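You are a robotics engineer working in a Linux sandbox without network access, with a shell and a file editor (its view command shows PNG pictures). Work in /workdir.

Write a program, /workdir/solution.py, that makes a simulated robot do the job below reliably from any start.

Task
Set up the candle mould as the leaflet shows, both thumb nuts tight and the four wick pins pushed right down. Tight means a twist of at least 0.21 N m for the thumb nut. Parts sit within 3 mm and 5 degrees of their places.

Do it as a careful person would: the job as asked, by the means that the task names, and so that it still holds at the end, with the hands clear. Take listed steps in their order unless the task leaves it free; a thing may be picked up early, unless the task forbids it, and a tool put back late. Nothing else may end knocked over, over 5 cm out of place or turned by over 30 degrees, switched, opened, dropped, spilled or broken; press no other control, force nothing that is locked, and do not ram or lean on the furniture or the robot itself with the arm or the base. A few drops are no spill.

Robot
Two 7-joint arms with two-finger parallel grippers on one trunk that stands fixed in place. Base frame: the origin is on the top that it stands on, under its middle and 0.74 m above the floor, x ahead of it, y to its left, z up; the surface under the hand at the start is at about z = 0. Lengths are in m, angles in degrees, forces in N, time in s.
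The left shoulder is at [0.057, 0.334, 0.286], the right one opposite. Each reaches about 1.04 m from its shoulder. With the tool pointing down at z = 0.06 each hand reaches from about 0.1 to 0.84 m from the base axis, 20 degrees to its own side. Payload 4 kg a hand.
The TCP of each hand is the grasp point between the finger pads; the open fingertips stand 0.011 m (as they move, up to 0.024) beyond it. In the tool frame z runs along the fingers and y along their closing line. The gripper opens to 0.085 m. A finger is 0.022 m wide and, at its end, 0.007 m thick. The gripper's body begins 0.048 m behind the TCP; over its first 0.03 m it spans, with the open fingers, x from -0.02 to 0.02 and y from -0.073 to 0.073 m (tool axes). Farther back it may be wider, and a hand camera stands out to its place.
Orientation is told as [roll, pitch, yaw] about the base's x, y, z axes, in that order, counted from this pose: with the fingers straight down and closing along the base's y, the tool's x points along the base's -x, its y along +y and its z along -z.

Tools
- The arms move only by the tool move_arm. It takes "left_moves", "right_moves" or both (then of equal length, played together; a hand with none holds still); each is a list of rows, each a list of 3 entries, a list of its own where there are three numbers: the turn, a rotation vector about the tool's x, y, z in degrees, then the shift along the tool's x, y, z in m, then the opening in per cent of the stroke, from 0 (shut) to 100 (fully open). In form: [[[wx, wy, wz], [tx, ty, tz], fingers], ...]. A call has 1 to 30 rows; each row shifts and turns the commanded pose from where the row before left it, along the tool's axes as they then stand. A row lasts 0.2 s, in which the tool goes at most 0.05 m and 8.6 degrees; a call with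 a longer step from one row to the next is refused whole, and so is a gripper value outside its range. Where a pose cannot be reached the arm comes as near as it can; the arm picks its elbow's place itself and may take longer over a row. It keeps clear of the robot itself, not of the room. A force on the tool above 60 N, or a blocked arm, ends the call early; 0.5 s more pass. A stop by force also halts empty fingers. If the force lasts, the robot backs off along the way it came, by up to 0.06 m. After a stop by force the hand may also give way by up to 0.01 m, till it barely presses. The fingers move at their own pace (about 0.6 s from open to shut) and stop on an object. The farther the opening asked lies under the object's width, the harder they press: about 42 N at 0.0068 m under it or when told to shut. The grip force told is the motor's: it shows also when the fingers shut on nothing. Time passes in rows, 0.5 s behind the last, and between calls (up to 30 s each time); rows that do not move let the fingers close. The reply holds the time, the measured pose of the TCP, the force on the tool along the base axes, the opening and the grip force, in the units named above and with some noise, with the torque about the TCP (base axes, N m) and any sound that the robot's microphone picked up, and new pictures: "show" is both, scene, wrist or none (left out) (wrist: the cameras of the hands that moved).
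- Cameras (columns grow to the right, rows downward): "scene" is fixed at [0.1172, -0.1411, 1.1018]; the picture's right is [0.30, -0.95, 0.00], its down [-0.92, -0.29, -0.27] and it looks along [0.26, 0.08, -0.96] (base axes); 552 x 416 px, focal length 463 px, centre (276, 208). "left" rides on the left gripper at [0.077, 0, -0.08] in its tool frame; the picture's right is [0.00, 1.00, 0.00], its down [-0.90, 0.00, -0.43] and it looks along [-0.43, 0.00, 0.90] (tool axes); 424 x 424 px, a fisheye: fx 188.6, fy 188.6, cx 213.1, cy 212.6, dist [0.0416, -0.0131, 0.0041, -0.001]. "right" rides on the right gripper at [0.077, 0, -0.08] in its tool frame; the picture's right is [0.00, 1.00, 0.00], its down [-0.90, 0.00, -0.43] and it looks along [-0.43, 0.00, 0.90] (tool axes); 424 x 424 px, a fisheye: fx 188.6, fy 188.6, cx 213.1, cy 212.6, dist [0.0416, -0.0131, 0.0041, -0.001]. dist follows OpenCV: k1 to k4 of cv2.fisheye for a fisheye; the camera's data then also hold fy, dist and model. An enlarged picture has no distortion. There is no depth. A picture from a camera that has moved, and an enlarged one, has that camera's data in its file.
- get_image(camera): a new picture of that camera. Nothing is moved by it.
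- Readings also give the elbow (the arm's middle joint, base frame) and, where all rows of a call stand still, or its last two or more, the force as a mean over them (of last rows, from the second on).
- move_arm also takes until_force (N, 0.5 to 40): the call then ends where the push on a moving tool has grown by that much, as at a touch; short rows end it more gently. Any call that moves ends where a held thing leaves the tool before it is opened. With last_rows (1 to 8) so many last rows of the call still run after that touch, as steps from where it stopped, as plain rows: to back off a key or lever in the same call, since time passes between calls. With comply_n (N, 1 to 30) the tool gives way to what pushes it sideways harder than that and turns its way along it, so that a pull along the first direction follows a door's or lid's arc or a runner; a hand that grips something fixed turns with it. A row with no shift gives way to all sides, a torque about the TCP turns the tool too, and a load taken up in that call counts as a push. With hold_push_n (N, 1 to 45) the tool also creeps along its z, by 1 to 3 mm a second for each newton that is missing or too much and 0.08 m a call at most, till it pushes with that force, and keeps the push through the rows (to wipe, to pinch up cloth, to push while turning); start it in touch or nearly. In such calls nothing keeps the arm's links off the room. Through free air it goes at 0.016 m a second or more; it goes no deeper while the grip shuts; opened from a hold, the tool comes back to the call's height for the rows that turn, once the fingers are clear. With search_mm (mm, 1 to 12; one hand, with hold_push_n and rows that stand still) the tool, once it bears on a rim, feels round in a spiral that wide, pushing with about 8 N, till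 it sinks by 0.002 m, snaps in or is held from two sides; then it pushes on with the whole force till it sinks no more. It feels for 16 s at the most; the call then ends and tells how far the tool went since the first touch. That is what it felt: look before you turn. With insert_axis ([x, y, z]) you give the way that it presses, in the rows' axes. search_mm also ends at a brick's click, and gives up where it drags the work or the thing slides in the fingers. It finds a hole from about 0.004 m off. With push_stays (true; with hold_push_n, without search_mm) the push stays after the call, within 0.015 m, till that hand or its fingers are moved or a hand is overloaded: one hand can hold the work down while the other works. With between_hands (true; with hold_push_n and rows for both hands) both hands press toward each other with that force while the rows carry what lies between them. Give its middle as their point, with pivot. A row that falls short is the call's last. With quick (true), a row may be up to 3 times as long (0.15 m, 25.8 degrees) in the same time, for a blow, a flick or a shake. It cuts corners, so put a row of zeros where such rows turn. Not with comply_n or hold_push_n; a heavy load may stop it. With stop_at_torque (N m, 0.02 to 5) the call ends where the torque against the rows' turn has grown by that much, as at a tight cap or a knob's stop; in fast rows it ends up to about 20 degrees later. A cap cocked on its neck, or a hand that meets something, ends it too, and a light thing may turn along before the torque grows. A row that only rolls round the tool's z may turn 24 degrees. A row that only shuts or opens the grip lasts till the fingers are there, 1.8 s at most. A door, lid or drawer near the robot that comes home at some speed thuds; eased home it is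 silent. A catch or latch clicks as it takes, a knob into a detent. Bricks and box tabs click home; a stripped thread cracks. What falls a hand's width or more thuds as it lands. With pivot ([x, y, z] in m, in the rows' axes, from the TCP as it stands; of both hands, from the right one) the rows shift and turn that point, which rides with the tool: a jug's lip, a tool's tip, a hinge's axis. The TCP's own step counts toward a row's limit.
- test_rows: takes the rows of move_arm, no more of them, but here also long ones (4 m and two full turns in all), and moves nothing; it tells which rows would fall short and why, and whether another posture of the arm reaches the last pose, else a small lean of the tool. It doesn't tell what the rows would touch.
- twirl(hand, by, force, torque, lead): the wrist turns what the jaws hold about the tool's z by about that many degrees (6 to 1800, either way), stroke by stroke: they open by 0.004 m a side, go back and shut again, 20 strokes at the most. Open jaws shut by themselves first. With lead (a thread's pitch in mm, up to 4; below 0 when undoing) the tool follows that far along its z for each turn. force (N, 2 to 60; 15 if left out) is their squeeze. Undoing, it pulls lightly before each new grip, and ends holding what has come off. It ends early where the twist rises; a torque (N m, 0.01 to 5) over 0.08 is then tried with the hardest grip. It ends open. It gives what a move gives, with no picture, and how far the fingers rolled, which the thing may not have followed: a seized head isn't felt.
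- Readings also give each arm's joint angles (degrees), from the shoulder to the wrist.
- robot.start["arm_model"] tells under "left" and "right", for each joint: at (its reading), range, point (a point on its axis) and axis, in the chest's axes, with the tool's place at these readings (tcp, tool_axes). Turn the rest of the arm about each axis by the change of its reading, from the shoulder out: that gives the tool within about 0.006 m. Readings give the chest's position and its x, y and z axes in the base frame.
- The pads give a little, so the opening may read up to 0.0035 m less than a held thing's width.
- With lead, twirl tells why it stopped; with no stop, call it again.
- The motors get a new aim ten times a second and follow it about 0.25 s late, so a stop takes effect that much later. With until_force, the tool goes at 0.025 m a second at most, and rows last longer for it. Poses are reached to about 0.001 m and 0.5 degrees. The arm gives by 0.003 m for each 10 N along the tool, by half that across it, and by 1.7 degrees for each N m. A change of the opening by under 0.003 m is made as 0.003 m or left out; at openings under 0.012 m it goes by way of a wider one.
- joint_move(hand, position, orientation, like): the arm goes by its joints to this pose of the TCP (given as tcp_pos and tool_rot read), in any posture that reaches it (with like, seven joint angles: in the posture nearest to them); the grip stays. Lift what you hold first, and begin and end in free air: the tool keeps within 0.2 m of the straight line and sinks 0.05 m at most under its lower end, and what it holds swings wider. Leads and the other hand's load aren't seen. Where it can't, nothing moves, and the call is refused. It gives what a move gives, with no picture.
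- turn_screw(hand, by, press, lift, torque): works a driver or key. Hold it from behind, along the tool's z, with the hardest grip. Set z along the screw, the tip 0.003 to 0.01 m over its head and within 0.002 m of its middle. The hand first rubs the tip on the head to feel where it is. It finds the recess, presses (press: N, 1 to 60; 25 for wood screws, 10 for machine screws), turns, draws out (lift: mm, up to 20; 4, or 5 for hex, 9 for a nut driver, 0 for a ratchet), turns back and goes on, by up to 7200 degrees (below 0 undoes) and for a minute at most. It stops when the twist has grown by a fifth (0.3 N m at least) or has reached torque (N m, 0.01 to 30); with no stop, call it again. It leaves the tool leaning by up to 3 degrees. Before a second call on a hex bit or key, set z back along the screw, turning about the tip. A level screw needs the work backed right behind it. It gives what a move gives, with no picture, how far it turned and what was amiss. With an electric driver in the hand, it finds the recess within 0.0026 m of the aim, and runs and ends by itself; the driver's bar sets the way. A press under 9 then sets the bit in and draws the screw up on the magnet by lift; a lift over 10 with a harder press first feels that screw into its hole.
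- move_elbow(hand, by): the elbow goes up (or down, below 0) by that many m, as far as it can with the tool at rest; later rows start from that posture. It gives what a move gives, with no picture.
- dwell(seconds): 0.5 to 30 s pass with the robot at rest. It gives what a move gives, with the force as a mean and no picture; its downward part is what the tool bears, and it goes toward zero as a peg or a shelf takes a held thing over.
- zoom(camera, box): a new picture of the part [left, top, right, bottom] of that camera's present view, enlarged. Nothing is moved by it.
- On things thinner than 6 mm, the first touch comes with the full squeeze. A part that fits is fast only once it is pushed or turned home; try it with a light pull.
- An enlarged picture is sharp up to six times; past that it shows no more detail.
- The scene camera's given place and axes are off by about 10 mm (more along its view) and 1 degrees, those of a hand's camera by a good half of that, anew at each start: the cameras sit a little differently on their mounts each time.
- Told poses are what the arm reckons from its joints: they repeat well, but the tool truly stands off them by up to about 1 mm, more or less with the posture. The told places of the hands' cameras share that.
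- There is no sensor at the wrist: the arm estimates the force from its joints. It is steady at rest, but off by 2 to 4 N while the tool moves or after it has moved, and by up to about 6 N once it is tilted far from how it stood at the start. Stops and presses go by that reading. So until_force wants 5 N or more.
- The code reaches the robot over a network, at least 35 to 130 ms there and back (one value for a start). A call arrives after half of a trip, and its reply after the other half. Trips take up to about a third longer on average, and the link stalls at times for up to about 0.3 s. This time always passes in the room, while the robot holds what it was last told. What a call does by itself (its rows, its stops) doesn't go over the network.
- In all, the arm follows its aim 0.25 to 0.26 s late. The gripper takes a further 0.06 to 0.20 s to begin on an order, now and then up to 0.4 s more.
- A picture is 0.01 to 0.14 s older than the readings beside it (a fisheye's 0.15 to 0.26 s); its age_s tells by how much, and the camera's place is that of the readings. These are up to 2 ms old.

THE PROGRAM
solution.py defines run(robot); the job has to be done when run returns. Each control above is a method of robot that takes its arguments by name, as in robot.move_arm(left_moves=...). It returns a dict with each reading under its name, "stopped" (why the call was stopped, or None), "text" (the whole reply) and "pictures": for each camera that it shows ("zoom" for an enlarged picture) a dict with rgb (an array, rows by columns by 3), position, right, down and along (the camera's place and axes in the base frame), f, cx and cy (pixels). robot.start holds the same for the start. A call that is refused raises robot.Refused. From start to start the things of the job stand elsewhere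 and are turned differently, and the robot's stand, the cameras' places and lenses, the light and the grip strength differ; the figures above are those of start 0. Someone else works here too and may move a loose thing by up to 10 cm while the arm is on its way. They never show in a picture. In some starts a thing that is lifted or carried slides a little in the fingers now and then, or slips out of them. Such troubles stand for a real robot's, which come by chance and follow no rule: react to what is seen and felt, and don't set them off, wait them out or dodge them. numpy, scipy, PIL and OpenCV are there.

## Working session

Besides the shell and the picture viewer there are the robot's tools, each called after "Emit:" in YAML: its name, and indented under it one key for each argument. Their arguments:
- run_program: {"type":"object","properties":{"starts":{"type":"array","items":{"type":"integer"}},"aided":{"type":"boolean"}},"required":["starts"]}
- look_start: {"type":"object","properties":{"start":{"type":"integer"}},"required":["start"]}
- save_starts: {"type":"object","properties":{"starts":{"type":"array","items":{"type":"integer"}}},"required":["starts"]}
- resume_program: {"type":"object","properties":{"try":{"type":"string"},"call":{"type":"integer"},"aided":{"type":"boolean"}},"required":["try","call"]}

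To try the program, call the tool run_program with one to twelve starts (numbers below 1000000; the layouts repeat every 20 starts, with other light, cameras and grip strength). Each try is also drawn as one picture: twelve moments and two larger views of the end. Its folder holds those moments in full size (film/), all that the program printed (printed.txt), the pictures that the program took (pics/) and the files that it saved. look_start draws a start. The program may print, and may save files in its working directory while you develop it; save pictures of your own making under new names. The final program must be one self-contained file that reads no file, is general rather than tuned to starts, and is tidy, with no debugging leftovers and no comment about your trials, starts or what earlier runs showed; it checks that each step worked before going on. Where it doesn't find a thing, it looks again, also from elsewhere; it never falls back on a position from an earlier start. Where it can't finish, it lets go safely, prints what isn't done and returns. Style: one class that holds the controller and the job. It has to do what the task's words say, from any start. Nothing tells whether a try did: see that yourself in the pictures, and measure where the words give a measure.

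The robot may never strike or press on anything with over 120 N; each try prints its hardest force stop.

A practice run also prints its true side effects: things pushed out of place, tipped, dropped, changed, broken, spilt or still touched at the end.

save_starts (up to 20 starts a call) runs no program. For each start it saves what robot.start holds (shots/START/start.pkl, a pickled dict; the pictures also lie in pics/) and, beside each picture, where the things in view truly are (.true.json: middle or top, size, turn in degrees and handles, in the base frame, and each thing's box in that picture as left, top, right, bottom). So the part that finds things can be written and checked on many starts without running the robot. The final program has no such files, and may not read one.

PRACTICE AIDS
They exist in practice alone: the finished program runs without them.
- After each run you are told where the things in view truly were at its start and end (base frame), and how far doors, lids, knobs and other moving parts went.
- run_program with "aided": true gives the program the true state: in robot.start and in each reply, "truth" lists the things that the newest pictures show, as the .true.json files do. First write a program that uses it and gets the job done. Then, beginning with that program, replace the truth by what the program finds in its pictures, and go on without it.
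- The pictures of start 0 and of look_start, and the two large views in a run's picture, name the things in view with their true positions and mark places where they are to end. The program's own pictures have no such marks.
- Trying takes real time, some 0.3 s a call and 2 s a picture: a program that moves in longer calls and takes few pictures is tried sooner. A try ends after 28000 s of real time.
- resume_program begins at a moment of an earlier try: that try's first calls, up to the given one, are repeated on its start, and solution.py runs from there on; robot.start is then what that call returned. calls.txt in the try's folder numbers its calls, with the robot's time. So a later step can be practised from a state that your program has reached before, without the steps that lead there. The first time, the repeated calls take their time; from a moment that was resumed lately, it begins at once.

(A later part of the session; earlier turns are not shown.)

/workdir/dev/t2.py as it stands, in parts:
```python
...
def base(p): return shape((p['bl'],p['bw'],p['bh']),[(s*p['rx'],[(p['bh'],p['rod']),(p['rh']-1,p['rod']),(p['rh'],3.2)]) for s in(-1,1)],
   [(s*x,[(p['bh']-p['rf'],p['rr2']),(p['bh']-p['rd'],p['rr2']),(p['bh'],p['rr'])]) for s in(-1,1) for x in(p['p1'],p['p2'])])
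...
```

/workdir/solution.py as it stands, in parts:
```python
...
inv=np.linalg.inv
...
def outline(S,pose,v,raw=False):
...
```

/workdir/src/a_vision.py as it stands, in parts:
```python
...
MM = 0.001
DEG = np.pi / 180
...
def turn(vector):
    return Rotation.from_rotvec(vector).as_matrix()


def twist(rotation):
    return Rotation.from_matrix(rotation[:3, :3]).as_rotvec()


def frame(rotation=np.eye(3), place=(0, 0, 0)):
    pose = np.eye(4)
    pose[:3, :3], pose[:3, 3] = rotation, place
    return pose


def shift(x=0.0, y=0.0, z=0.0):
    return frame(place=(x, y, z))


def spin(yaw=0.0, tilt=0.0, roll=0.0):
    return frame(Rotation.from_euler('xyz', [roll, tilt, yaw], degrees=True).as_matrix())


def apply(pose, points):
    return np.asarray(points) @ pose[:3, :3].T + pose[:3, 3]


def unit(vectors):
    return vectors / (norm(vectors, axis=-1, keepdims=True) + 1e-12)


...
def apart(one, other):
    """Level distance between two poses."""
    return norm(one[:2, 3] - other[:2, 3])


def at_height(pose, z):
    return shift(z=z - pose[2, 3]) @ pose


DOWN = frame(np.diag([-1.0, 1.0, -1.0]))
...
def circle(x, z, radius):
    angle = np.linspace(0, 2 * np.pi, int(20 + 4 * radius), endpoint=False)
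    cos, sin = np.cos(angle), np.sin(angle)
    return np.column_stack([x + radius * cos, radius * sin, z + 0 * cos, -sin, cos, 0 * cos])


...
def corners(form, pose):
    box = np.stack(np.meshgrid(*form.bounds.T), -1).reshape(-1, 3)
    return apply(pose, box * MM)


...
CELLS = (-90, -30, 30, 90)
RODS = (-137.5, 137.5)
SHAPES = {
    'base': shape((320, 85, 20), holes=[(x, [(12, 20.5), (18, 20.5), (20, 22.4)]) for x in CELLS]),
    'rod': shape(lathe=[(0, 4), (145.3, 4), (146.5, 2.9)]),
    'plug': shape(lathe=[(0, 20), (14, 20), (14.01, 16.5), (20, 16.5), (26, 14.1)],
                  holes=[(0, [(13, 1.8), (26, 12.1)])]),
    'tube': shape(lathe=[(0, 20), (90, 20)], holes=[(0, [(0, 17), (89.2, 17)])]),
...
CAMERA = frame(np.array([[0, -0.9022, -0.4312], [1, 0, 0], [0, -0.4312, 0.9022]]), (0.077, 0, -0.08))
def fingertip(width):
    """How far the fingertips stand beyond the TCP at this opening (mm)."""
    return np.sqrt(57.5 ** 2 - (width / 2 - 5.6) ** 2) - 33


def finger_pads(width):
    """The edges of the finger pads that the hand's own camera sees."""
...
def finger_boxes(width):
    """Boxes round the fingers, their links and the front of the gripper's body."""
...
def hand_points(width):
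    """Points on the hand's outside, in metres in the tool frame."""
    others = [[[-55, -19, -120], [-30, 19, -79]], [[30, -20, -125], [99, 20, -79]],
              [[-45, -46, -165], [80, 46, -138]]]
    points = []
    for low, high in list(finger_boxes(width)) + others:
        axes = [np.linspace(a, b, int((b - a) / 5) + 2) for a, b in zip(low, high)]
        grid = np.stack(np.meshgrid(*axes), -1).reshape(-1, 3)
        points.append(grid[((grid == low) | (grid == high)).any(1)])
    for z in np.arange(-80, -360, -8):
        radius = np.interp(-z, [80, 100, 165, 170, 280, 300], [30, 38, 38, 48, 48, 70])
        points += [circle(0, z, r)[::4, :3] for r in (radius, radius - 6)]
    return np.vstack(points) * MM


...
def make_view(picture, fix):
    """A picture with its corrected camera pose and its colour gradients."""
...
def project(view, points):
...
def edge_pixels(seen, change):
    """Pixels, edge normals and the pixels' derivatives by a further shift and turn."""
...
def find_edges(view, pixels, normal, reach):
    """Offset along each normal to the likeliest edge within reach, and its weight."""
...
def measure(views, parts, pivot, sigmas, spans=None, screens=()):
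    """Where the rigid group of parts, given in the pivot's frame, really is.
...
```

```bash
cd /workdir; cat > src/c_control.py <<'E'


# ------------------------------------------------------------- the workplace

MAP_CORNER, MAP_STEP, MAP_SIZE = np.array([-0.45, -1.0]), 0.002, (750, 1050)
MARGINS = ((14, 0.0), (9, 1.0), (6, 2.5), (4, 5.0), (2, 12.0))  # clearance in mm, and its cost
WRIST = 0.31
SAFE_HEIGHT = 0.2


def map_cells(points):
    """Row and column of the height map under each point."""
    cells = np.rint((points[..., :2] - MAP_CORNER) / MAP_STEP).astype(int)
    return np.clip(cells, 0, np.array(MAP_SIZE) - 1)


def raise_map(heights, points, top):
    """Raises the map to top within the points' outline."""
    cells = map_cells(points)
    low, high = cells.min(0), cells.max(0) + 1
    mask = np.zeros(high - low, np.uint8)
    cv2.fillConvexPoly(mask, cv2.convexHull((cells - low)[:, ::-1].astype(np.int32)), 1)
    patch = heights[low[0]:high[0], low[1]:high[1]]
    np.maximum(patch, mask * np.float32(top), out=patch)


def body_points(form, pose):
    """Points along a shape's edges."""
    return apply(pose, np.vstack(form.edges)[::2, :3] * MM)


def widen(heights, margin):
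    """The map with every obstacle grown by margin (mm)."""
    size = 2 * round(margin * MM / MAP_STEP) + 1
    disc = np.hypot(*np.indices((size, size)) - size // 2) <= size // 2 + 0.3
    return cv2.dilate(heights, disc.astype(np.uint8)) * (1 + margin / 200)


def is_clear(heights, points):
    return bool((points[:, 2] > heights[tuple(map_cells(points).T)]).all())


# How each part is held: its width between the pads, the fingertips' height over its foot and
# the room left on each side before closing (mm); the tilts and rolls that the hand may have.
GRIPS = {
    'plug': Bag(width=33, tips=15, room=8, tilts=(0,), rolls=(0,)),
    'tube': Bag(width=40, tips=62, room=9, tilts=(0, 10, 20, 30), rolls=(0,)),
    'plate': Bag(width=54, tips=2.5, room=7, tilts=(0, 10, 20), rolls=(0,)),
    'spacer': Bag(width=20, tips=5, room=7, tilts=(0, 10, 20), rolls=(0,)),
    'bar': Bag(width=20, tips=1, room=6, tilts=(0, 10), rolls=(0, 7, 14, 21)),
    'nut': Bag(width=30, tips=2.5, room=7, tilts=(0,), rolls=(0,)),
    'pin': Bag(width=14, tips=137.5, room=7, tilts=(0,), rolls=(0,)),
}
LONG = ('plate', 'bar')
# Heights of the parts' feet over the table in the finished mould (mm), and their places along it.
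SEATS = {'plug': (12, CELLS), 'tube': (26, CELLS), 'plate': (112, (0,)), 'spacer': (125, RODS),
         'bar': (145, (0,)), 'nut': (155, RODS), 'pin': (19, CELLS)}


class MouldSetter:
    """Drives the two arms and does the job."""

    def __init__(self, robot):
        self.robot = robot
        self.now = dict(robot.start)
        self.arms = [self.describe_arm('left', 1), self.describe_arm('right', -1)]
        self.fixtures = np.zeros(MAP_SIZE, np.float32)
        self.ahead = 0.0
        self.loose = []
        self.base = None
        self.built = []
        raise_map(self.fixtures, circle(0, 0, 45)[:, :3] * MM, 2.0)
        for arm in self.arms:
            raise_map(self.fixtures, circle(0, 0, 50)[:, :3] * MM + arm.points[0], 0.36)

    # ---------------------------------------------------------- readings

    def call(self, control, **arguments):
        reply = getattr(self.robot, control)(**arguments)
        self.now.update(reply)
        return reply

    def tool(self, arm):
        roll, pitch, yaw = self.now[arm.name + '_tool_rot']
        return shift(*self.now[arm.name + '_tcp_pos']) @ spin(yaw, pitch, roll) @ DOWN

    def width(self, arm):
        return self.now[arm.name + '_width'] / MM

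    def joints(self, arm):
        return np.radians(self.now[arm.name + '_joint angles'])

    # -------------------------------------------------------- kinematics

    def describe_arm(self, name, side):
        model, lens = self.now['arm_model'][name], self.now['pictures'][name]
        arm = Bag(name=name, side=side, fix=np.eye(4), parked=False, held=None, opening=85.0,
                  lens=Bag(f=lens['f'], centre=np.array([lens['cx'], lens['cy']]) - 0.5, dist=lens['dist']),
                  at=np.radians(model['at']), limits=np.radians(model['range']),
                  points=np.array(model['point']) + self.now['chest position'],
                  axes=unit(np.array(model['axis'])))
        arm.cross = np.cross(np.eye(3), arm.axes[:, None])
        arm.tool = self.tool(arm)
        return arm

    @staticmethod
    def forward(arm, joints):
        """The tool's pose, and a point on each joint's axis with that axis."""
        angles = (joints - arm.at)[:, None, None]
        turns = np.eye(3) + np.sin(angles) * arm.cross + (1 - np.cos(angles)) * arm.cross @ arm.cross
        rotation, place = np.eye(3), np.zeros(3)
        points, axes = np.zeros((7, 3)), np.zeros((7, 3))
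        for k in range(7):
            points[k], axes[k] = rotation @ arm.points[k] + place, rotation @ arm.axes[k]
            rotation = rotation @ turns[k]
            place = points[k] - rotation @ arm.points[k]
        return frame(rotation, place) @ arm.tool, points, axes

    def posture(self, arm, pose):
        """Elbow-up joint angles for the pose, or None where it isn't well within reach."""
        def angle(start, end, axis):
            return np.arctan2(np.cross(start, end) @ axis, start @ end)

        upper, fore = 0.421, 0.314
        wrist = apply(pose, (0, 0, -WRIST))
        aim = wrist - arm.points[1]
        if not 0.255 < norm(aim) < 0.722:
            return None
        for _ in range(3):
            reach = min(norm(aim), upper + fore - MM)
            rise = np.arccos((upper ** 2 + reach ** 2 - fore ** 2) / (2 * upper * reach))
            bend = np.arccos((reach ** 2 - upper ** 2 - fore ** 2) / (2 * upper * fore))
            joints = np.array([np.arctan2(aim[1], aim[0]) * arm.axes[0, 2],
                               np.arccos(unit(aim)[2]) - rise, 0, bend, 0, 0, 0])
            straight, points, axes = self.forward(arm, joints)
            aim = aim + wrist - apply(straight, (0, 0, -WRIST))
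        hinge = unit(np.cross(straight[:3, 2], pose[:3, 2]))
        joints[4:6] = angle(axes[5], hinge, axes[4]), angle(straight[:3, 2], pose[:3, 2], hinge)
        bent, _, axes = self.forward(arm, joints)
        joints[6] = angle(bent[:3, 0], pose[:3, 0], axes[6])
        spare = np.array([10, 5, 0, 2, 60, 3, 8]) * DEG
        forearm = np.linspace(points[3], wrist, 8)
        if ((joints < arm.limits[:, 0] + spare) | (joints > arm.limits[:, 1] - spare)).any() \
                or norm(forearm[:, :2], axis=1).min() < 0.1:
            return None
        return joints

    # ---------------------------------------------------------- planning

    def assembly(self):
        """The shapes of the mould as far as it is built, in the base's frame."""
        parts = [(SHAPES['base'], np.eye(4))] + [(SHAPES['rod'], shift(x * MM, 0, 0.02)) for x in RODS]
        return parts + [(SHAPES[kind], seat) for kind, seat in self.built]

    def scene(self, without=None):
        """Every known part that rests somewhere, with its pose."""
        parts = [(SHAPES[thing.kind], thing.pose) for thing in self.loose if thing is not without]
        if self.base is not None:
            parts += [(form, self.base @ place) for form, place in self.assembly()]
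        return parts

    def height_map(self, without=None, threaded=()):
        """Heights of all obstacles but one loose thing and the rods at the threaded places."""
        heights = self.fixtures.copy()
        for form, pose in self.scene(without):
            if not any(form is SHAPES['rod'] and apart(pose, place) < 0.01 for place in threaded):
                points = body_points(form, pose)
                raise_map(heights, points, points[:, 2].max())
        return heights

    def rank(self, choices, widths, heights, hang=0.0):
        """The choices (arm, tool pose, cost) that are in reach and clear, cheapest first."""
        maps = [(widen(heights, margin), cost) for margin, cost in MARGINS]
        hand = np.vstack([hand_points(width) for width in widths])
        ranked = []
        for choice in choices:
            arm, points = choice.arm, apply(choice.pose, hand)
            squeeze = next((cost for grown, cost in maps if is_clear(grown, points)), None)
            low = None if squeeze is None else self.posture(arm, choice.pose)
            high = None if low is None else self.posture(arm, self.hover(choice.pose, hang))
            if high is not None and abs(high - low).max() < 1.5:
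                travel = abs(high - self.joints(arm)).max() / 2 + 0.5 * arm.parked
                ranked.append(Bag(**{**vars(choice), 'cost': choice.cost + squeeze + travel}))
        return sorted(ranked, key=lambda choice: choice.cost)

    @staticmethod
    def hover(pose, hang=0.0):
        """The pose lifted till the fingers, or a load that hangs so far below, pass over everything."""
        return at_height(pose, max(pose[2, 3] + 0.03, SAFE_HEIGHT + max(hang, 0.025)))

    def way_is_free(self, arm, start, end, heights):
        points = hand_points(self.width(arm))[::3]
        if arm.held:
            points = np.vstack([points, body_points(SHAPES[arm.held.kind], arm.held.in_hand)])
        poses = [self.forward(arm, joints)[0] for joints in np.linspace(start, end, 41)[1:-1]]
        return all(is_clear(heights, apply(pose, points)) for pose in poses)

    # ------------------------------------------------------------ motion

    def send(self, arm, rows, **options):
        """Plays rows of turn and shift; returns why they were stopped, or None."""
        rows = [[np.degrees(turning).tolist(), list(map(float, way)), arm.opening / 0.85]
                for turning, way in rows]
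        for first in range(0, len(rows), 30):
            reply = self.call('move_arm', **{arm.name + '_moves': rows[first:first + 30]}, **options)
            if reply['stopped']:
                return reply['stopped']
        return None

    def rows_to(self, arm, goal, step):
        change = inv(self.tool(arm)) @ goal
        turning = twist(change)
        count = int(max(norm(change[:3, 3]) / step, norm(turning) / 0.13)) + 1
        return [(turning / count, turn(-turning * k / count) @ change[:3, 3] / count) for k in range(count)]

    def move(self, arm, goal, step=0.04, rest=2, **options):
        """Goes straight to the goal, reckoned from the measured pose, and lets the arm settle."""
        return self.send(arm, self.rows_to(arm, goal, step) + [np.zeros((2, 3))] * rest, **options)

    def feel(self, arm, goal, force=9, step=0.005):
        """Goes slowly toward the goal and stops at a touch."""
        return self.move(arm, goal, step, until_force=force)

    def fingers(self, arm, opening):
        arm.opening = float(np.clip(opening, 0, 85))
        self.send(arm, [np.zeros((2, 3))])

    def swing(self, arm, goal):
        """Goes by the joints to a pose in free air, by way of a higher one if need be."""
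        start, end = self.joints(arm), self.posture(arm, goal)
        if end is None:
            raise RuntimeError(f'a pose is out of reach of the {arm.name} arm')
        heights = widen(self.height_map(), 12)
        stops = [(goal, end)]
        if not self.way_is_free(arm, start, end, heights):
            middle = self.forward(arm, (start + end) / 2)[0]
            inward = unit(np.append(arm.points[1, :2] - middle[:2, 3], 0))
            for rise, pull in ((0.06, 0), (0.12, 0), (0.06, 0.08), (0.12, 0.08), (0.12, 0.16), (0.18, 0.24)):
                via = shift(*(inward * pull + (0, 0, rise))) @ middle
                joints = self.posture(arm, via)
                if joints is not None and self.way_is_free(arm, start, joints, heights) \
                        and self.way_is_free(arm, joints, end, heights):
                    stops.insert(0, (via, joints))
                    break
            else:
                raise RuntimeError(f'there is no free way for the {arm.name} arm')
        for pose, joints in stops:
            orientation = Rotation.from_matrix((pose @ DOWN)[:3, :3]).as_euler('xyz', degrees=True)
            reply = self.call('joint_move', hand=arm.name, position=pose[:3, 3].tolist(),
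                              orientation=orientation.tolist(), like=np.degrees(joints).tolist())
            arm.parked = False
            if reply['stopped']:
                raise RuntimeError(f'the {arm.name} arm was stopped on its way: {reply["stopped"]}')
        self.call('dwell', seconds=0.5)

    def park(self, arm):
        """Turns the arm aside, along the wall and high above the table."""
        if not arm.parked:
            aside = spin(self.ahead + 90 * arm.side)
            self.swing(arm, at_height(shift(*arm.points[1]) @ aside @ shift(x=0.26) @ DOWN, 0.42))
            arm.parked = True

    def travel(self, arm, goal):
        self.park(self.arms[arm is self.arms[0]])
        self.swing(arm, goal)

    def rise(self, arm, hang=0.0):
        """Lifts the hand straight up to where it can travel."""
        here = self.tool(arm)
        if here[2, 3] < SAFE_HEIGHT + max(hang, 0.025) - 0.005:
            return self.move(arm, self.hover(here, hang), rest=0)
        return None

    # ----------------------------------------------------------- looking

    def zoom(self, arm, points, pad):
        """An enlarged picture of the points and pad (m) round them, or None if they are out of view."""
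        points, tool = np.atleast_2d(points), self.tool(arm)
        eye = Bag(pose=tool @ CAMERA @ arm.fix, **vars(arm.lens))
        pixels = project(eye, points)
        border = pad * eye.f / norm(points - eye.pose[:3, 3], axis=1).min()
        limit = 0.75 * eye.centre
        low = np.clip(pixels.min(0) - border, eye.centre - limit, eye.centre + limit)
        high = np.clip(pixels.max(0) + border, eye.centre - limit, eye.centre + limit)
        half = max((high - low).max() / 2, 22)
        middle = np.clip((low + high) / 2, eye.centre - limit + half, eye.centre + limit - half)
        box = np.rint([*(middle - half), *(middle + half)]).astype(int).tolist()
        view = make_view(self.robot.zoom(camera=arm.name, box=box)['pictures']['zoom'], arm.fix)
        view.tool, view.boxes = tool, finger_boxes(self.width(arm))
        return view

    def calibrate_on_fingers(self, arm):
        """Finds how the camera really sits on the hand from its view of the finger pads."""
        self.fingers(arm, 51)
        self.call('dwell', seconds=0.5)
        tool, pads = self.tool(arm), finger_pads(self.width(arm))
        points = body_points(pads, np.eye(4))
        views = [self.zoom(arm, apply(tool, points[points[:, 1] * side > 0]), 0.011) for side in (-1, 1)]
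        for view in views:
            view.boxes = None
        found = measure(views, [(pads, np.eye(4))], tool, (10, 10, 10, 1, 1, 1), (14, 14, 14, 0, 0, 0))
        arm.fix = inv(views[0].told) @ tool @ inv(found.pose) @ views[0].pose
        return found
E
cat > src/d_explore.py <<'E'

    def look_at(self, arm, thing, span=8):
        form = SHAPES[thing.kind]
        view = self.zoom(arm, corners(form, thing.pose)[:, :] if thing.kind != 'pin' else apply(thing.pose,[(0,0,.1),(0,0,.16)]), span * MM)
        long = thing.kind in LONG
        sig=(5,5,1,1,1,3) if long else (5,5,.5,.1,.1,.01)
        found = measure([view], [(form, np.eye(4))], thing.pose, sig, (span, span, 0, 0, 0, 2 * long), self.scene(thing))
        print('   look', thing.kind, np.round((found.pose-thing.pose)[:3,3]*1000,2), round(found.match,2), found.count)
        thing.pose = found.pose
        return found

    def look_at_base(self, arm, spots=()):
        screens=[(SHAPES[t.kind],t.pose) for t in self.loose]
        if arm.held: screens.append((SHAPES[arm.held.kind], self.tool(arm)@arm.held.in_hand))
        views=[self.zoom(arm, corners(SHAPES['base'], self.base), .005)]+[self.zoom(arm, apply(self.base,p), r) for p,r in spots]
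        found=measure(views,self.assembly(),self.base,(5,5,.4,.05,.05,2),(3,3,0,0,0,1),screens)
        print('   base', np.round(found.pose[:3,3]*1000,2), np.round(twist(found.pose)/DEG,2), round(found.match,2), found.count)
        self.base=found.pose

    def look_in_hand(self, arm):
        thing=arm.held; form=SHAPES[thing.kind]; tool=self.tool(arm)
        pose=tool@thing.in_hand
        pts=corners(form,pose)
        if thing.kind in LONG: pts=apply(pose,np.array([[-60,0,10],[152,0,10]])*MM) if (inv(tool)@pose)[0,0]>0 else apply(pose,np.array([[60,0,10],[-152,0,10]])*MM)
        views=[self.zoom(arm,pts,.004)]
        pivot=tool@shift(z=.012)
        found=measure(views,[(form,inv(pivot)@pose)],pivot,(2,.3,2,.5,3,.4),(3,0,4,0,0,0))
        d=inv(pivot)@found.pose
        print('   held',thing.kind,np.round(d[:3,3]*1000,2),np.round(twist(d)/DEG,2),round(found.match,2),found.count)
        thing.in_hand=inv(tool)@found.pose@inv(pivot)@pose

    def grasps(self, kind):
        g=GRIPS[kind]
        for tilt in {s*t for t in g.tilts for s in(-1,1)}:
            yield tilt, shift(z=(g.tips+11*np.sin(abs(tilt)*DEG))*MM)@spin(0,tilt)@DOWN@shift(z=-fingertip(g.width)*MM)

    def plan(self, thing, seat):
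        g=GRIPS[thing.kind]; yaws=(0,180) if thing.kind in LONG else range(0,360,15)
        picks=[];puts=[]
        for tilt,G in self.grasps(thing.kind):
            for arm in self.arms:
                for yaw in yaws:
                    puts.append(Bag(arm=arm,tilt=tilt,pose=self.base@seat@spin(yaw)@G,cost=0,grasp=spin(yaw)@G,seat=seat@spin(yaw)))
                    for roll in {s*t for t in g.rolls for s in(-1,1)}:
                        c=shift(z=SHAPES[thing.kind].size[2]/2*MM)
                        picks.append(Bag(arm=arm,tilt=tilt,G=G,pose=thing.pose@spin(yaw)@c@spin(0,0,roll)@inv(c)@G,cost=abs(tilt)/5+abs(roll)/4,turn=spin(yaw)@c@spin(0,0,roll)@inv(c)))
        hang=(g.tips+25)*MM
        picks=self.rank(picks,(g.width,g.width+2*g.room),self.height_map(thing),hang)
        puts=self.rank(puts,(g.width,g.width+8),self.height_map(thing,[self.base@seat@shift(x*MM) for x in ((0,) if thing.kind not in LONG else ())]),hang)
        pairs=[(a.cost+b.cost,a,b) for a in picks for b in puts if a.arm is b.arm and a.tilt==b.tilt]
        print('plan',thing.kind,len(picks),len(puts),len(pairs))
        return min(pairs,key=lambda p:p[0])[1:]+(hang,)

    def pick(self, thing, seat):
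        pick,put,hang=self.plan(thing,seat); arm=pick.arm; g=GRIPS[thing.kind]
        print('  ',arm.name,pick.tilt,round(pick.cost,1),round(put.cost,1))
        self.fingers(arm,g.width+2*g.room); self.travel(arm,self.hover(pick.pose))
        self.look_at(arm,thing,25 if thing.kind in('nut','spacer') else 8)
        goal=lambda: thing.pose@pick.turn@pick.G
        up=SHAPES[thing.kind].size[2]-g.tips+14
        self.feel(arm,shift(z=up*MM)@goal(),10,.02); self.look_at(arm,thing,3)
        self.feel(arm,goal()); self.fingers(arm,0)
        thing.in_hand=inv(self.tool(arm))@thing.pose@pick.turn
        thing.in_hand=shift(thing.in_hand[0,3],0,thing.in_hand[2,3])@frame(inv(pick.G)[:3,:3])
        self.loose.remove(thing); arm.held=thing
        self.rise(arm,hang)
        return arm,put,hang

    def hold_over(self, arm, seat, height): return self.base@seat@shift(z=height*MM)@inv(arm.held.in_hand)

    def put(self, arm, put, hang, entry):
        kind=arm.held.kind; seat=put.seat; x=seat[0,3]
        if kind in LONG:
            self.travel(arm,shift(z=.09)@self.hover(put.pose,hang)@shift(-.075,.06,0))
            self.look_at_base(arm,[((r*MM,0,.16),.015) for r in RODS])
            self.move(arm,self.hold_over(arm,seat,entry+30))
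            self.look_in_hand(arm)
        else:
            self.travel(arm,self.hover(put.pose,hang))
            self.look_in_hand(arm)
            self.feel(arm,self.hold_over(arm,seat,entry+30),10,.02)
            self.look_at_base(arm,[((x,0,seat[2,3]+entry*MM),.03)])
        for h in(10,3):
            self.feel(arm,self.hold_over(arm,seat,entry+h)); print('   miss',np.round((self.tool(arm)@arm.held.in_hand-self.base@seat)[:3,3]*1000,2))
        self.feel(arm,self.hold_over(arm,seat,-8),7,.003); print('   DOWN',np.round((self.tool(arm)@arm.held.in_hand-self.base@seat)[:3,3]*1000,2))
        self.look_in_hand(arm); print('   DOWN',np.round((self.tool(arm)@arm.held.in_hand-self.base@seat)[:3,3]*1000,2))

    def let_go(self, arm, put):
        kind=arm.held.kind
        self.fingers(arm,GRIPS[kind].width+8); arm.held=None; self.built.append((kind,put.seat))
        self.move(arm,shift(z=.04)@self.tool(arm)); self.rise(arm)
E
cat > dev/tail.py <<'E'


# ---- development only
import pickle, time, traceback
_count=[0]; _t0=time.time()
_call=MouldSetter.call
def _logged(self, control, **kw):
    r=_call(self,control,**kw); _count[0]+=1
    a=kw.get('hand') or ('left' if 'left_moves' in kw else 'right' if 'right_moves' in kw else None)
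    if a:
        extra=[l for l in r['text'].split('\n') if not l.startswith(('left','right','chest','time_s','stopped in row'))]
        opts={k:v for k,v in kw.items() if k not in('left_moves','right_moves','hand','position','orientation','like')}
        print(f"      #{_count[0]} t{r['time_s']:.0f}/{time.time()-_t0:.0f} {control[:5]} {a[0]} {opts or ''} {r[a+'_tcp_pos']} {r[a+'_tool_rot']} F{r[a+'_force']} w{r[a+'_width']*1000:.1f} g{r[a+'_gripper_force']}",(r['stopped'] or '')[:110],*[e[:300] for e in extra])
    return r
MouldSetter.call=_logged
_zoom=MouldSetter.zoom
def _z(self,*a,**k):
    v=_zoom(self,*a,**k); _count[0]+=1; v.n=_count[0]; return v
MouldSetter.zoom=_z
_fit=fit
def fit(sights,*a,**k):
    r=_fit(sights,*a,**k)
    for s in sights:
        im=cv2.resize(((s.view.rgb[:,:,::-1]/255.)**.7*255).astype(np.uint8),None,fx=1.5,fy=1.5,interpolation=cv2.INTER_CUBIC)
        if len(s.points):
            uv,n,_=edge_pixels(s,r.change); off,w=find_edges(s.view,uv,n,2.)
            for u,o,ww in zip(uv,off,w): cv2.circle(im,tuple(int(a) for a in((u+.5)*1.5-.5)*16),14,(0,255,0) if ww>0 and abs(o)<1 else (0,0,255),-1,cv2.LINE_AA,4)
        n=getattr(s.view,'n',0); s.view.used=getattr(s.view,'used',0)+1
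        if SAVE and s.view.used<=3: cv2.imwrite(f'f{n:04d}_{s.view.used}.jpg',im)
    return r
SAVE=True
NAMES={'silicone plug':'plug','mould tube':'tube','wick pin':'pin','pouring plate':'plate','pin guide bar':'bar','spacer':'spacer','mould base':'base'}
def truth_things(reply):
    return [Bag(kind=NAMES[t['name']],pose=shift(t['centre'][0],t['centre'][1],t['foot_top_z'][0])@spin(t['yaw'])) for t in reply['truth'] if t['name'] in NAMES]
E
cat > dev/ex2.py <<'E'
def setup(robot):
    s=MouldSetter(robot)
    s.loose=[t for t in truth_things(robot.start) if t.kind!='base']; s.base=[t.pose for t in truth_things(robot.start) if t.kind=='base'][0]
    for k,x,y in(('nut',.2606,-.2474),('nut',.335,-.27),('spacer',.25,-.385)): s.loose.append(Bag(kind=k,pose=shift(x,y)))
    for k in range(30): raise_map(s.fixtures,np.array([[.535+k*.005,-.221,0],[.535+k*.005,.202,0],[.74,.202,0],[.74,-.221,0]]),.00925*(k+1))
    raise_map(s.fixtures,np.array([[.74,-1,0],[.74,1,0],[1,1,0],[1,-1,0]]),2)
    raise_map(s.fixtures,np.array([[.428,-.27,0],[.454,-.27,0],[.454,-.43,0],[.428,-.43,0]]),.06)
    return s
ENTRY={'plug':8,'tube':12,'plate':54.5,'spacer':41.5,'bar':21.5}
def run(robot):
    s=setup(robot)
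    try:
        for arm in s.arms: s.move(arm,at_height(s.tool(arm),.4)); print(s.calibrate_on_fingers(arm).match,np.round(arm.fix[:3,3]*1000,2))
        for kind in('plug','tube','plate','spacer','bar'):
            z,xs=SEATS[kind]
            for x in xs:
                for thing in [t for t in s.loose if t.kind==kind]:
                    try: s.plan(thing,shift(x*MM,0,z*MM)); break
                    except ValueError: pass
                arm,put,hang=s.pick(thing,shift(x*MM,0,z*MM)); s.put(arm,put,hang,ENTRY[kind]); s.let_go(arm,put)
                pickle.dump(([(t.kind,t.pose) for t in s.loose],s.base,s.built,[(a.fix,a.parked,a.opening) for a in s.arms]),open(f'state{_count[0]}.pkl','wb'))
    except Exception: traceback.print_exc(file=__import__('sys').stdout)
E
cat src/a_vision.py src/c_control.py src/d_explore.py dev/tail.py dev/ex2.py > solution.py
python - <<'E'
import sys,pickle,glob,json,time; sys.path.insert(0,'.')
import solution as S, numpy as np
st=pickle.load(open('shots/14/start.pkl','rb')); st['truth']=json.load(open(glob.glob('shots/14/pics/*.true.json')[0]))
class R: start=st
s=S.setup(R)
arm=s.arms[1]
for p,y,t in(([.364,-.283,.22],-60,10),([.475,-.162,.22],90,-10),([.382,-.173,.22],-100,-40)):
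    q=s.posture(arm,S.shift(*p)@S.spin(y,t)@S.DOWN); print(np.degrees(q).round(1), s.forward(arm,q)[0][:3,3])
print(len(S.hand_points(40)))
for th in s.loose:
    t=time.time(); z,xs=S.SEATS[th.kind]
    try: a,b,h=s.plan(th,S.shift(xs[0]/1000,0,z/1000)); print(a.arm.name,a.tilt,round(a.cost,1),round(b.cost,1),round(time.time()-t,2))
    except ValueError as e: print('none',th.pose[:3,3])
E
```

```text
Traceback (most recent call last):
  File "<stdin>", line 5, in <module>
  File "/workdir/solution.py", line 819, in setup
    s.loose=[t for t in truth_things(robot.start) if t.kind!='base']; s.base=[t.pose for t in truth_things(robot.start) if t.kind=='base'][0]
                        ~~~~~~~~~~~~^^^^^^^^^^^^^
  File "/workdir/solution.py", line 816, in truth_things
    return [Bag(kind=NAMES[t['name']],pose=shift(t['centre'][0],t['centre'][1],t['foot_top_z'][0])@spin(t['yaw'])) for t in reply['truth'] if t['name'] in NAMES]
                                                                                                                                              ~^^^^^^^^
TypeError: string indices must be integers, not 'str'
```

```bash
cd /workdir; python - <<'E'
import sys,pickle,glob,json,time; sys.path.insert(0,'.')
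import solution as S, numpy as np
st=pickle.load(open('shots/14/start.pkl','rb')); j=json.load(open(glob.glob('shots/14/pics/*.true.json')[0])); print(j.keys()); st['truth']=j['things']
class R: start=st
s=S.setup(R)
arm=s.arms[1]
for p,y,t in(([.364,-.283,.22],-60,10),([.475,-.162,.22],90,-10),([.382,-.173,.22],-100,-40)):
    q=s.posture(arm,S.shift(*p)@S.spin(y,t)@S.DOWN); print(np.degrees(q).round(1), s.forward(arm,q)[0][:3,3])
print(len(S.hand_points(40)))
for th in s.loose:
    t=time.time(); z,xs=S.SEATS[th.kind]
    try: a,b,h=s.plan(th,S.shift(xs[0]/1000,0,z/1000)); print(a.arm.name,a.tilt,round(a.cost,1),round(b.cost,1),round(time.time()-t,2))
    except ValueError as e: print('none',th.pose[:3,3])
E
```

```text
dict_keys(['time_s', 'things'])
[ -0.2   9.6   0.  114.3  -9.9  61.5 125.3] [ 0.36413769 -0.28326634  0.22030867]
[ 15.2  21.7   0.   97.2 -11.3  59.1 -99.5] [ 0.47520936 -0.16212465  0.22033841]
[44.5 34.8  0.  88.7 21.9 90.7 28.9] [ 0.38229285 -0.1729982   0.22014095]
10836
plan plug 38 6 114
left 0 0.5 5.5 1.02
plan tube 180 149 1898
left 0 0.3 0.6 4.44
plan pin 18 44 396
right 0 0.9 0.7 0.72
plan plug 12 6 36
right 0 12.6 5.7 1.04
plan tube 205 149 2225
left 0 0.3 0.6 4.31
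plan pin 23 44 506
right 0 1.0 0.7 0.76
plan plug 0 6 0
none [0.112 0.014 0.   ]
plan tube 213 149 2302
left 0 0.3 0.6 4.78
plan pin 18 44 396
right 0 1.0 0.7 0.72
plan plug 22 6 66
left 0 0.3 5.5 0.77
plan tube 58 149 562
left 20 4.3 0.4 4.08
plan pin 22 44 484
right 0 1.1 0.7 0.77
plan plate 18 20 36
right 0 0.8 0.8 0.4
plan bar 65 12 130
right 0 1.7 0.8 0.82
plan spacer 66 207 1461
right 0 1.4 0.7 2.91
plan nut 22 45 484
left 0 0.8 0.5 0.62
plan nut 32 45 720
left 0 0.5 0.5 0.7
plan spacer 20 207 393
right -10 3.1 0.7 2.19
```

```bash
cd /workdir; sed -i 's/\[30, 38, 38, 48, 48, 70\]/[30, 38, 38, 46, 46, 52]/; ' src/a_vision.py; sed -i 's/circle(0, 0, 45)\[:, :3\]/circle(0, 0, 40)[:, :3]/' src/c_control.py; cat src/a_vision.py src/c_control.py src/d_explore.py dev/tail.py dev/ex2.py > solution.py
```

```text
(no output)
```

Emit:
run_program:
  starts: [14]
  aided: true

```text
start 14: the program ran to its end; ended at 11 s after 11 calls; force stops 0; side effects: none; picture: runs/008_start14/film.png
truly, at the start (base frame, m): mould base middle [0.388, -0.049, 0.083], turned 86.0 degrees; silicone plug middle [0.186, 0.076, 0.013], turned 60.0 degrees; mould tube middle [0.453, 0.255, 0.045], turned -154.0 degrees; wick pin middle [0.441, -0.292, 0.084], turned -90.0 degrees; silicone plug middle [0.151, 0.248, 0.013], turned -56.0 degrees; mould tube middle [0.314, 0.253, 0.045], turned -87.0 degrees; wick pin middle [0.441, -0.331, 0.084], turned -90.0 degrees; silicone plug middle [0.112, 0.014, 0.013], turned -48.0 degrees; mould tube middle [0.455, 0.172, 0.045], turned -64.0 degrees; wick pin middle [0.441, -0.37, 0.084], turned -90.0 degrees; silicone plug middle [0.517, 0.338, 0.013], turned -85.0 degrees; mould tube middle [0.236,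 0.356, 0.045], turned 95.0 degrees; wick pin middle [0.441, -0.409, 0.084], turned -90.0 degrees; pouring plate middle [0.255, -0.05, 0.019], turned -90.0 degrees; pin guide bar middle [0.475, -0.05, 0.017], turned -90.0 degrees; spacer middle [0.447, -0.495, 0.01], turned -56.0 degrees
truly, at the end (base frame, m): mould base middle [0.388, -0.049, 0.083], turned 86.0 degrees; silicone plug middle [0.186, 0.076, 0.013], turned 60.0 degrees; mould tube middle [0.453, 0.255, 0.045], turned -154.0 degrees; wick pin middle [0.441, -0.292, 0.084], turned -90.0 degrees; silicone plug middle [0.151, 0.248, 0.013], turned -56.0 degrees; mould tube middle [0.314, 0.253, 0.045], turned -87.0 degrees; wick pin middle [0.441, -0.331, 0.084], turned -90.0 degrees; silicone plug middle [0.112, 0.014, 0.013], turned -48.0 degrees; mould tube middle [0.455, 0.172, 0.045], turned -64.0 degrees; wick pin middle [0.441, -0.37, 0.084], turned -90.0 degrees; silicone plug middle [0.517, 0.338, 0.013], turned -85.0 degrees; mould tube middle [0.236, 0.356, 0.045], turned 95.0 degrees; wick pin middle [0.441, -0.409, 0.084], turned -90.0 degrees; pouring plate middle [0.255, -0.05, 0.019], turned -90.0 degrees; pin guide bar middle [0.475, -0.05, 0.017], turned -90.0 degrees; spacer middle [0.447, -0.495, 0.01], turned -56.0 degrees
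      #1 t2/3 move_ l  [0.4448, 0.1169, 0.4002] [0.0, 0.0, 0.0] F[1.3, 1.2, 0.2] w85.1 g0.1 
      #2 t3/4 move_ l  [0.4448, 0.1169, 0.4001] [0.0, 0.0, 0.0] F[1.4, 1.3, 0.1] w51.1 g0.0 
0.9402985074626866 [-7.19  1.57 -3.78]
      #6 t6/8 move_ r  [0.3474, -0.3015, 0.4] [0.1, 0.0, 0.0] F[1.7, -0.8, 0.1] w85.1 g0.0 
      #7 t7/9 move_ r  [0.3473, -0.3015, 0.3999] [0.1, 0.0, 0.0] F[1.9, -0.8, 0.2] w51.1 g0.1 
0.8522167487684729 [-3.44  0.71  1.6 ]
plan plug 38 6 114
plan plug 38 6 114
   left 0 0.5 5.5
      #11 t11/16 move_ l  [0.4448, 0.1169, 0.4001] [0.0, 0.0, 0.0] F[1.3, 1.2, 0.1] w48.5 g0.0 
Traceback (most recent call last):
  File "solution.py", line 836, in run
    arm,put,hang=s.pick(thing,shift(x*MM,0,z*MM)); s.put(arm,put,hang,ENTRY[kind]); s.let_go(arm,put)
                 ~~~~~~^^^^^^^^^^^^^^^^^^^^^^^^^^
  File "solution.py", line 748, in pick
    self.fingers(arm,g.width+2*g.room); self.travel(arm,self.hover(pick.pose))
                                        ~~~~~~~~~~~^^^^^^^^^^^^^^^^^^^^^^^^^^^
  File "solution.py", line 652, in travel
    self.park(self.arms[arm is self.arms[0]])
    ~~~~~~~~~^^^^^^^^^^^^^^^^^^^^^^^^^^^^^^^^
  File "solution.py", line 648, in park
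    self.swing(arm, at_height(shift(*arm.points[1]) @ aside @ shift(x=0.26) @ DOWN, 0.42))
    ~~~~~~~~~~^^^^^^^^^^^^^^^^^^^^^^^^^^^^^^^^^^^^^^^^^^^^^^^^^^^^^^^^^^^^^^^^^^^^^^^^^^^^
  File "solution.py", line 620, in swing
    raise RuntimeError(f'a pose is out of reach of the {arm.name} arm')
RuntimeError: a pose is out of reach of the right arm
```

```bash
cd /workdir; python - <<'E'
import re
p='src/c_control.py'; s=open(p).read()
s=s.replace("""            aside = spin(self.ahead + 90 * arm.side)
            self.swing(arm, at_height(shift(*arm.points[1]) @ aside @ shift(x=0.26) @ DOWN, 0.42))
""","""            aside = spin(self.ahead + 90 * arm.side) @ shift(x=0.26) @ spin(90 * arm.side)
            self.swing(arm, at_height(shift(*arm.points[1]) @ aside @ DOWN, 0.42))
""")
open(p,'w').write(s)
E
cat src/a_vision.py src/c_control.py src/d_explore.py dev/tail.py dev/ex2.py > solution.py
```

```text
(no output)
```

Emit:
run_program:
  starts: [14]
  aided: true

```text
start 14: the program ran to its end; ended at 571 s after 283 calls; force stops 0; side effects: none; picture: runs/009_start14/film.png
truly, at the start (base frame, m): mould base middle [0.388, -0.049, 0.083], turned 86.0 degrees; silicone plug middle [0.186, 0.076, 0.013], turned 60.0 degrees; mould tube middle [0.453, 0.255, 0.045], turned -154.0 degrees; wick pin middle [0.441, -0.292, 0.084], turned -90.0 degrees; silicone plug middle [0.151, 0.248, 0.013], turned -56.0 degrees; mould tube middle [0.314, 0.253, 0.045], turned -87.0 degrees; wick pin middle [0.441, -0.331, 0.084], turned -90.0 degrees; silicone plug middle [0.112, 0.014, 0.013], turned -48.0 degrees; mould tube middle [0.455, 0.172, 0.045], turned -64.0 degrees; wick pin middle [0.441, -0.37, 0.084], turned -90.0 degrees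; silicone plug middle [0.517, 0.338, 0.013], turned -85.0 degrees; mould tube middle [0.236, 0.356, 0.045], turned 95.0 degrees; wick pin middle [0.441, -0.409, 0.084], turned -90.0 degrees; pouring plate middle [0.255, -0.05, 0.019], turned -90.0 degrees; pin guide bar middle [0.475, -0.05, 0.017], turned -90.0 degrees; spacer middle [0.447, -0.495, 0.01], turned -56.0 degrees
truly, at the end (base frame, m): mould base middle [0.388, -0.049, 0.083], turned 86.0 degrees; silicone plug middle [0.381, -0.14, 0.025], turned 116.0 degrees; mould tube middle [0.381, -0.14, 0.071], turned 140.0 degrees; wick pin middle [0.441, -0.292, 0.084], turned -90.0 degrees; silicone plug middle [0.385, -0.079, 0.025], turned 41.0 degrees; mould tube middle [0.385, -0.08, 0.071], turned -80.0 degrees; wick pin middle [0.441, -0.331, 0.084], turned -90.0 degrees; silicone plug middle [0.39, -0.02, 0.025], turned -4.0 degrees; mould tube middle [0.39, -0.021, 0.071], turned -79.0 degrees; wick pin middle [0.441, -0.37, 0.084], turned -90.0 degrees; silicone plug middle [0.394, 0.04, 0.025], turned 27.0 degrees; mould tube middle [0.394, 0.039, 0.071], turned 11.0 degrees; wick pin middle [0.441, -0.409, 0.084], turned -90.0 degrees; pouring plate middle [0.388, -0.05, 0.118], turned -94.0 degrees; pin guide bar middle [0.388, -0.049, 0.14], turned -94.0 degrees; spacer middle [0.447, -0.495, 0.01], turned -56.0 degrees
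e tool changed by as much as was asked; the commanded pose now 
   DOWN [-0.48  0.48 -0.29]
   held spacer [ 0.33 -0.04 -0.36] [ 0.05  0.05 -0.  ] 0.55 78
   DOWN [-0.07  0.5  -0.  ]
      #258 t532/764 move_ r  [0.4044, 0.0869, 0.1535] [0.0, -10.3, 175.5] F[0.6, 1.1, 0.2] w27.9 g0.0 
      #259 t533/765 move_ r  [0.404, 0.0862, 0.1939] [0.0, -10.3, 175.5] F[2.4, 1.2, -1.1] w27.9 g0.0 
      #260 t534/765 move_ r  [0.4042, 0.0864, 0.2251] [0.0, -10.2, 175.5] F[0.2, 0.6, -0.7] w27.9 g0.0 
plan bar 12 12 24
plan bar 12 12 24
   right 0 6.6 0.7
      #261 t537/769 move_ r  [0.4042, 0.0863, 0.2246] [0.0, -10.3, 175.5] F[0.3, 0.6, -0.6] w31.9 g0.0 
      #262 t541/772 joint r  [0.4794, -0.0498, 0.2251] [13.9, 0.1, 90.0] F[1.5, -2.4, -0.8] w31.9 g0.0 
   look bar [-0.23 -1.72 -0.23] 0.79 120
      #265 t550/779 move_ r {'until_force': 10} [0.4798, -0.0519, 0.0596] [13.9, 0.1, 90.0] F[2.3, -0.5, -1.0] w31.9 g0.0 
   look bar [-0.09 -0.59  0.16] 0.87 154
      #267 t552/782 move_ r {'until_force': 9} [0.4805, -0.052, 0.0365] [13.9, 0.1, 90.0] F[1.3, -1.3, 1.5] w31.9 g0.0 
      #268 t553/784 move_ r  [0.4804, -0.0522, 0.0366] [14.4, 0.1, 90.0] F[0.2, -1.5, -0.7] w21.7 g34.7 
      #269 t555/786 move_ r  [0.479, -0.0534, 0.2256] [14.2, 0.1, 89.9] F[4.0, -2.3, -6.1] w20.7 g34.8 
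      #270 t557/791 joint r  [0.3349, 0.0269, 0.3155] [0.1, -0.1, 86.1] F[1.7, -1.3, -6.3] w20.7 g34.8 
   base [388.34 -51.23  -0.98] [ 8.000e-02 -2.000e-01  8.594e+01] 0.73 846
      #275 t561/798 move_ r  [0.3879, -0.0519, 0.2208] [-0.4, -0.2, 85.8] F[0.3, 0.0, -5.2] w20.7 g35.1 
   held bar [-0.22  0.46  0.84] [-0.08 -0.08  0.1 ] 0.79 191
      #277 t563/802 move_ r {'until_force': 9} [0.389, -0.0519, 0.2019] [-0.4, -0.2, 85.8] F[3.0, -0.9, -3.9] w20.7 g34.7 
   miss [ 0.6   0.07 31.57]
      #278 t564/803 move_ r {'until_force': 9} [0.3886, -0.052, 0.1947] [0.1, -0.2, 86.3] F[1.6, -0.8, -4.3] w20.7 g34.7 
   miss [-4.000e-02 -2.000e-02  2.437e+01]
      #279 t568/824 move_ r {'until_force': 7} [0.3878, -0.0516, 0.1635] [0.1, -0.1, 85.8] F[2.2, -0.3, -2.2] w19.9 g34.6 
   DOWN [-0.84  0.34 -6.83]
   held bar [ 0.53  0.04 -0.15] [ 0.   -2.63  0.01] 0.89 218
   DOWN [-0.87  0.47 -6.66]
      #281 t569/831 move_ r  [0.3883, -0.0522, 0.163] [0.1, -0.1, 85.8] F[1.3, -0.9, 0.7] w27.6 g0.0 
      #282 t571/832 move_ r  [0.3886, -0.0518, 0.2034] [0.0, -0.1, 85.8] F[0.7, -0.8, -1.6] w27.6 g0.0 
      #283 t572/833 move_ r  [0.3887, -0.052, 0.2336] [0.0, -0.1, 85.8] F[2.4, -1.3, -1.9] w27.6 g0.0
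```

```bash
cd /workdir; f=runs/009_start14/printed.txt; cut -c1-170 $f | sed -n '8,48p'; echo ...; grep -n "plan plate" $f; grep -v "^      #" $f | cut -c1-120 | grep -v "^plan\|miss" | sed -n '10,140p' | paste - - | column -t -s$'\t' | cut -c1-200
```

```text
plan plug 38 6 114
   left 0 0.5 5.5
      #11 t12/13 move_ l  [0.4448, 0.1171, 0.4001] [0.0, 0.0, 0.0] F[1.1, 1.0, 0.0] w48.5 g0.0 
      #12 t21/19 joint r  [0.0651, -0.5886, 0.42] [0.0, 0.0, -179.8] F[2.6, 0.3, -1.2] w51.1 g0.1 
      #14 t25/22 joint l  [0.1858, 0.0758, 0.2246] [0.2, -0.1, -14.8] F[1.4, -0.3, -0.3] w48.5 g0.1 
   look plug [ 0.61 -0.12 -0.3 ] 0.72 256
      #17 t34/29 move_ l {'until_force': 10} [0.1857, 0.0759, 0.0637] [-0.1, -0.1, -15.2] F[-0.1, -0.1, 0.7] w48.5 g0.0 
   look plug [ 0.22  0.04 -0.14] 0.62 209
      #19 t36/32 move_ l {'until_force': 9} [0.1874, 0.0757, 0.0384] [-0.1, -0.1, -15.2] F[0.5, 1.2, 1.2] w48.5 g0.2 
      #20 t38/33 move_ l  [0.1874, 0.0757, 0.0385] [-0.1, -0.1, -15.2] F[0.4, 1.1, 1.3] w31.9 g34.5 
      #21 t40/36 move_ l  [0.188, 0.0755, 0.2399] [-0.1, -0.1, -15.1] F[1.5, 0.3, -0.6] w31.5 g35.2 
      #22 t43/41 joint l  [0.3824, -0.1391, 0.24] [0.0, 0.3, 41.0] F[0.0, 1.0, -1.9] w31.5 g34.8 
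   held plug [-0.07  0.41  0.51] [-0.11 -1.07  0.01] 0.66 200
      #25 t51/54 move_ l {'until_force': 10} [0.383, -0.1373, 0.0879] [0.1, 1.0, 41.0] F[1.0, 0.2, -0.7] w31.5 g34.9 
   base [ 3.8705e+02 -4.8520e+01  1.5000e-01] [-0.    0.   85.76] 0.67 205
      #28 t54/59 move_ l {'until_force': 9} [0.3811, -0.1388, 0.0704] [0.0, 1.0, 41.0] F[1.6, 0.0, 0.6] w31.5 g35.2 
   miss [-0.2  -0.69 18.79]
      #29 t55/62 move_ l {'until_force': 9} [0.382, -0.1379, 0.0624] [0.0, 1.0, 40.5] F[0.7, 0.0, 1.1] w31.5 g34.9 
   miss [ 0.7   0.22 10.79]
      #30 t57/66 move_ l {'until_force': 7} [0.3814, -0.1383, 0.0506] [-0.7, 0.9, 40.5] F[0.5, 0.6, 0.1] w31.5 g34.4 stopped in row 8 (left hand): the force on the tool c
   DOWN [ 0.47 -0.5  -1.01]
   held plug [ 0.03 -0.09 -0.56] [-0.    0.02 -0.  ] 0.65 199
   DOWN [ 0.5  -0.58 -0.45]
      #32 t58/69 move_ l  [0.3814, -0.1383, 0.0506] [-0.7, 0.9, 40.5] F[0.5, 0.7, 0.0] w41.2 g0.1 
      #33 t60/71 move_ l  [0.3819, -0.1385, 0.0909] [-0.7, 0.9, 40.5] F[0.9, -0.6, 0.2] w41.2 g0.1 
      #34 t61/73 move_ l  [0.3815, -0.139, 0.2254] [-0.7, 0.9, 40.5] F[0.4, 0.7, 0.0] w41.2 g0.1 
plan plug 12 44 264
plan plug 12 44 264
   right 0 2.3 1.6
      #35 t64/77 move_ r  [0.0651, -0.5885, 0.42] [0.0, 0.0, -179.8] F[2.7, 0.1, -1.2] w48.5 g0.1 
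      #36 t71/84 joint l  [0.0601, 0.5956, 0.4199] [0.1, -0.1, 179.8] F[2.1, -0.6, 0.2] w41.2 g0.0 
      #38 t84/96 joint r  [0.1509, 0.248, 0.2245] [0.3, -0.1, 139.3] F[2.0, -2.1, -0.6] w48.1 g0.1 
   look plug [ 1.41 -1.77 -0.21] 0.76 275
      #41 t93/106 move_ r {'until_force': 10} [0.1532, 0.2465, 0.0629] [0.0, 0.1, 138.9] F[0.2, -2.5, 2.0] w48.1 g0.1 
   look plug [-0.62 -0.18 -0.27] 0.66 221
      #43 t95/109 move_ r {'until_force': 9} [0.1518, 0.2457, 0.0379] [0.0, 0.1, 138.9] F[1.6, 0.2, 1.4] w48.1 g0.1 
      #44 t96/112 move_ r  [0.1518, 0.2458, 0.0384] [-0.1, -0.1, 138.9] F[2.3, -1.4, 1.2] w31.9 g34.8 
      #45 t98/115 move_ r  [0.1514, 0.2455, 0.2397] [-0.1, 0.0, 138.9] F[2.5, 1.0, 0.4] w31.9 g34.9 
      #46 t106/127 joint r  [0.3845, -0.0787, 0.2396] [0.0, 0.1, -124.4] F[2.5, 2.0, 0.0] w31.9 g34.6 
   held plug [ 2.22  0.29 -4.78] [0.02 1.56 0.  ] 0.16 49
      #49 t114/139 move_ r {'until_force': 10} [0.3836, -0.0801, 0.0846] [0.2, -1.5, -124.1] F[0.6, -1.5, 1.2] w31.9 g34.4 
...
218:plan plate 18 20 36
219:plan plate 18 20 36bash: column: command not found
```

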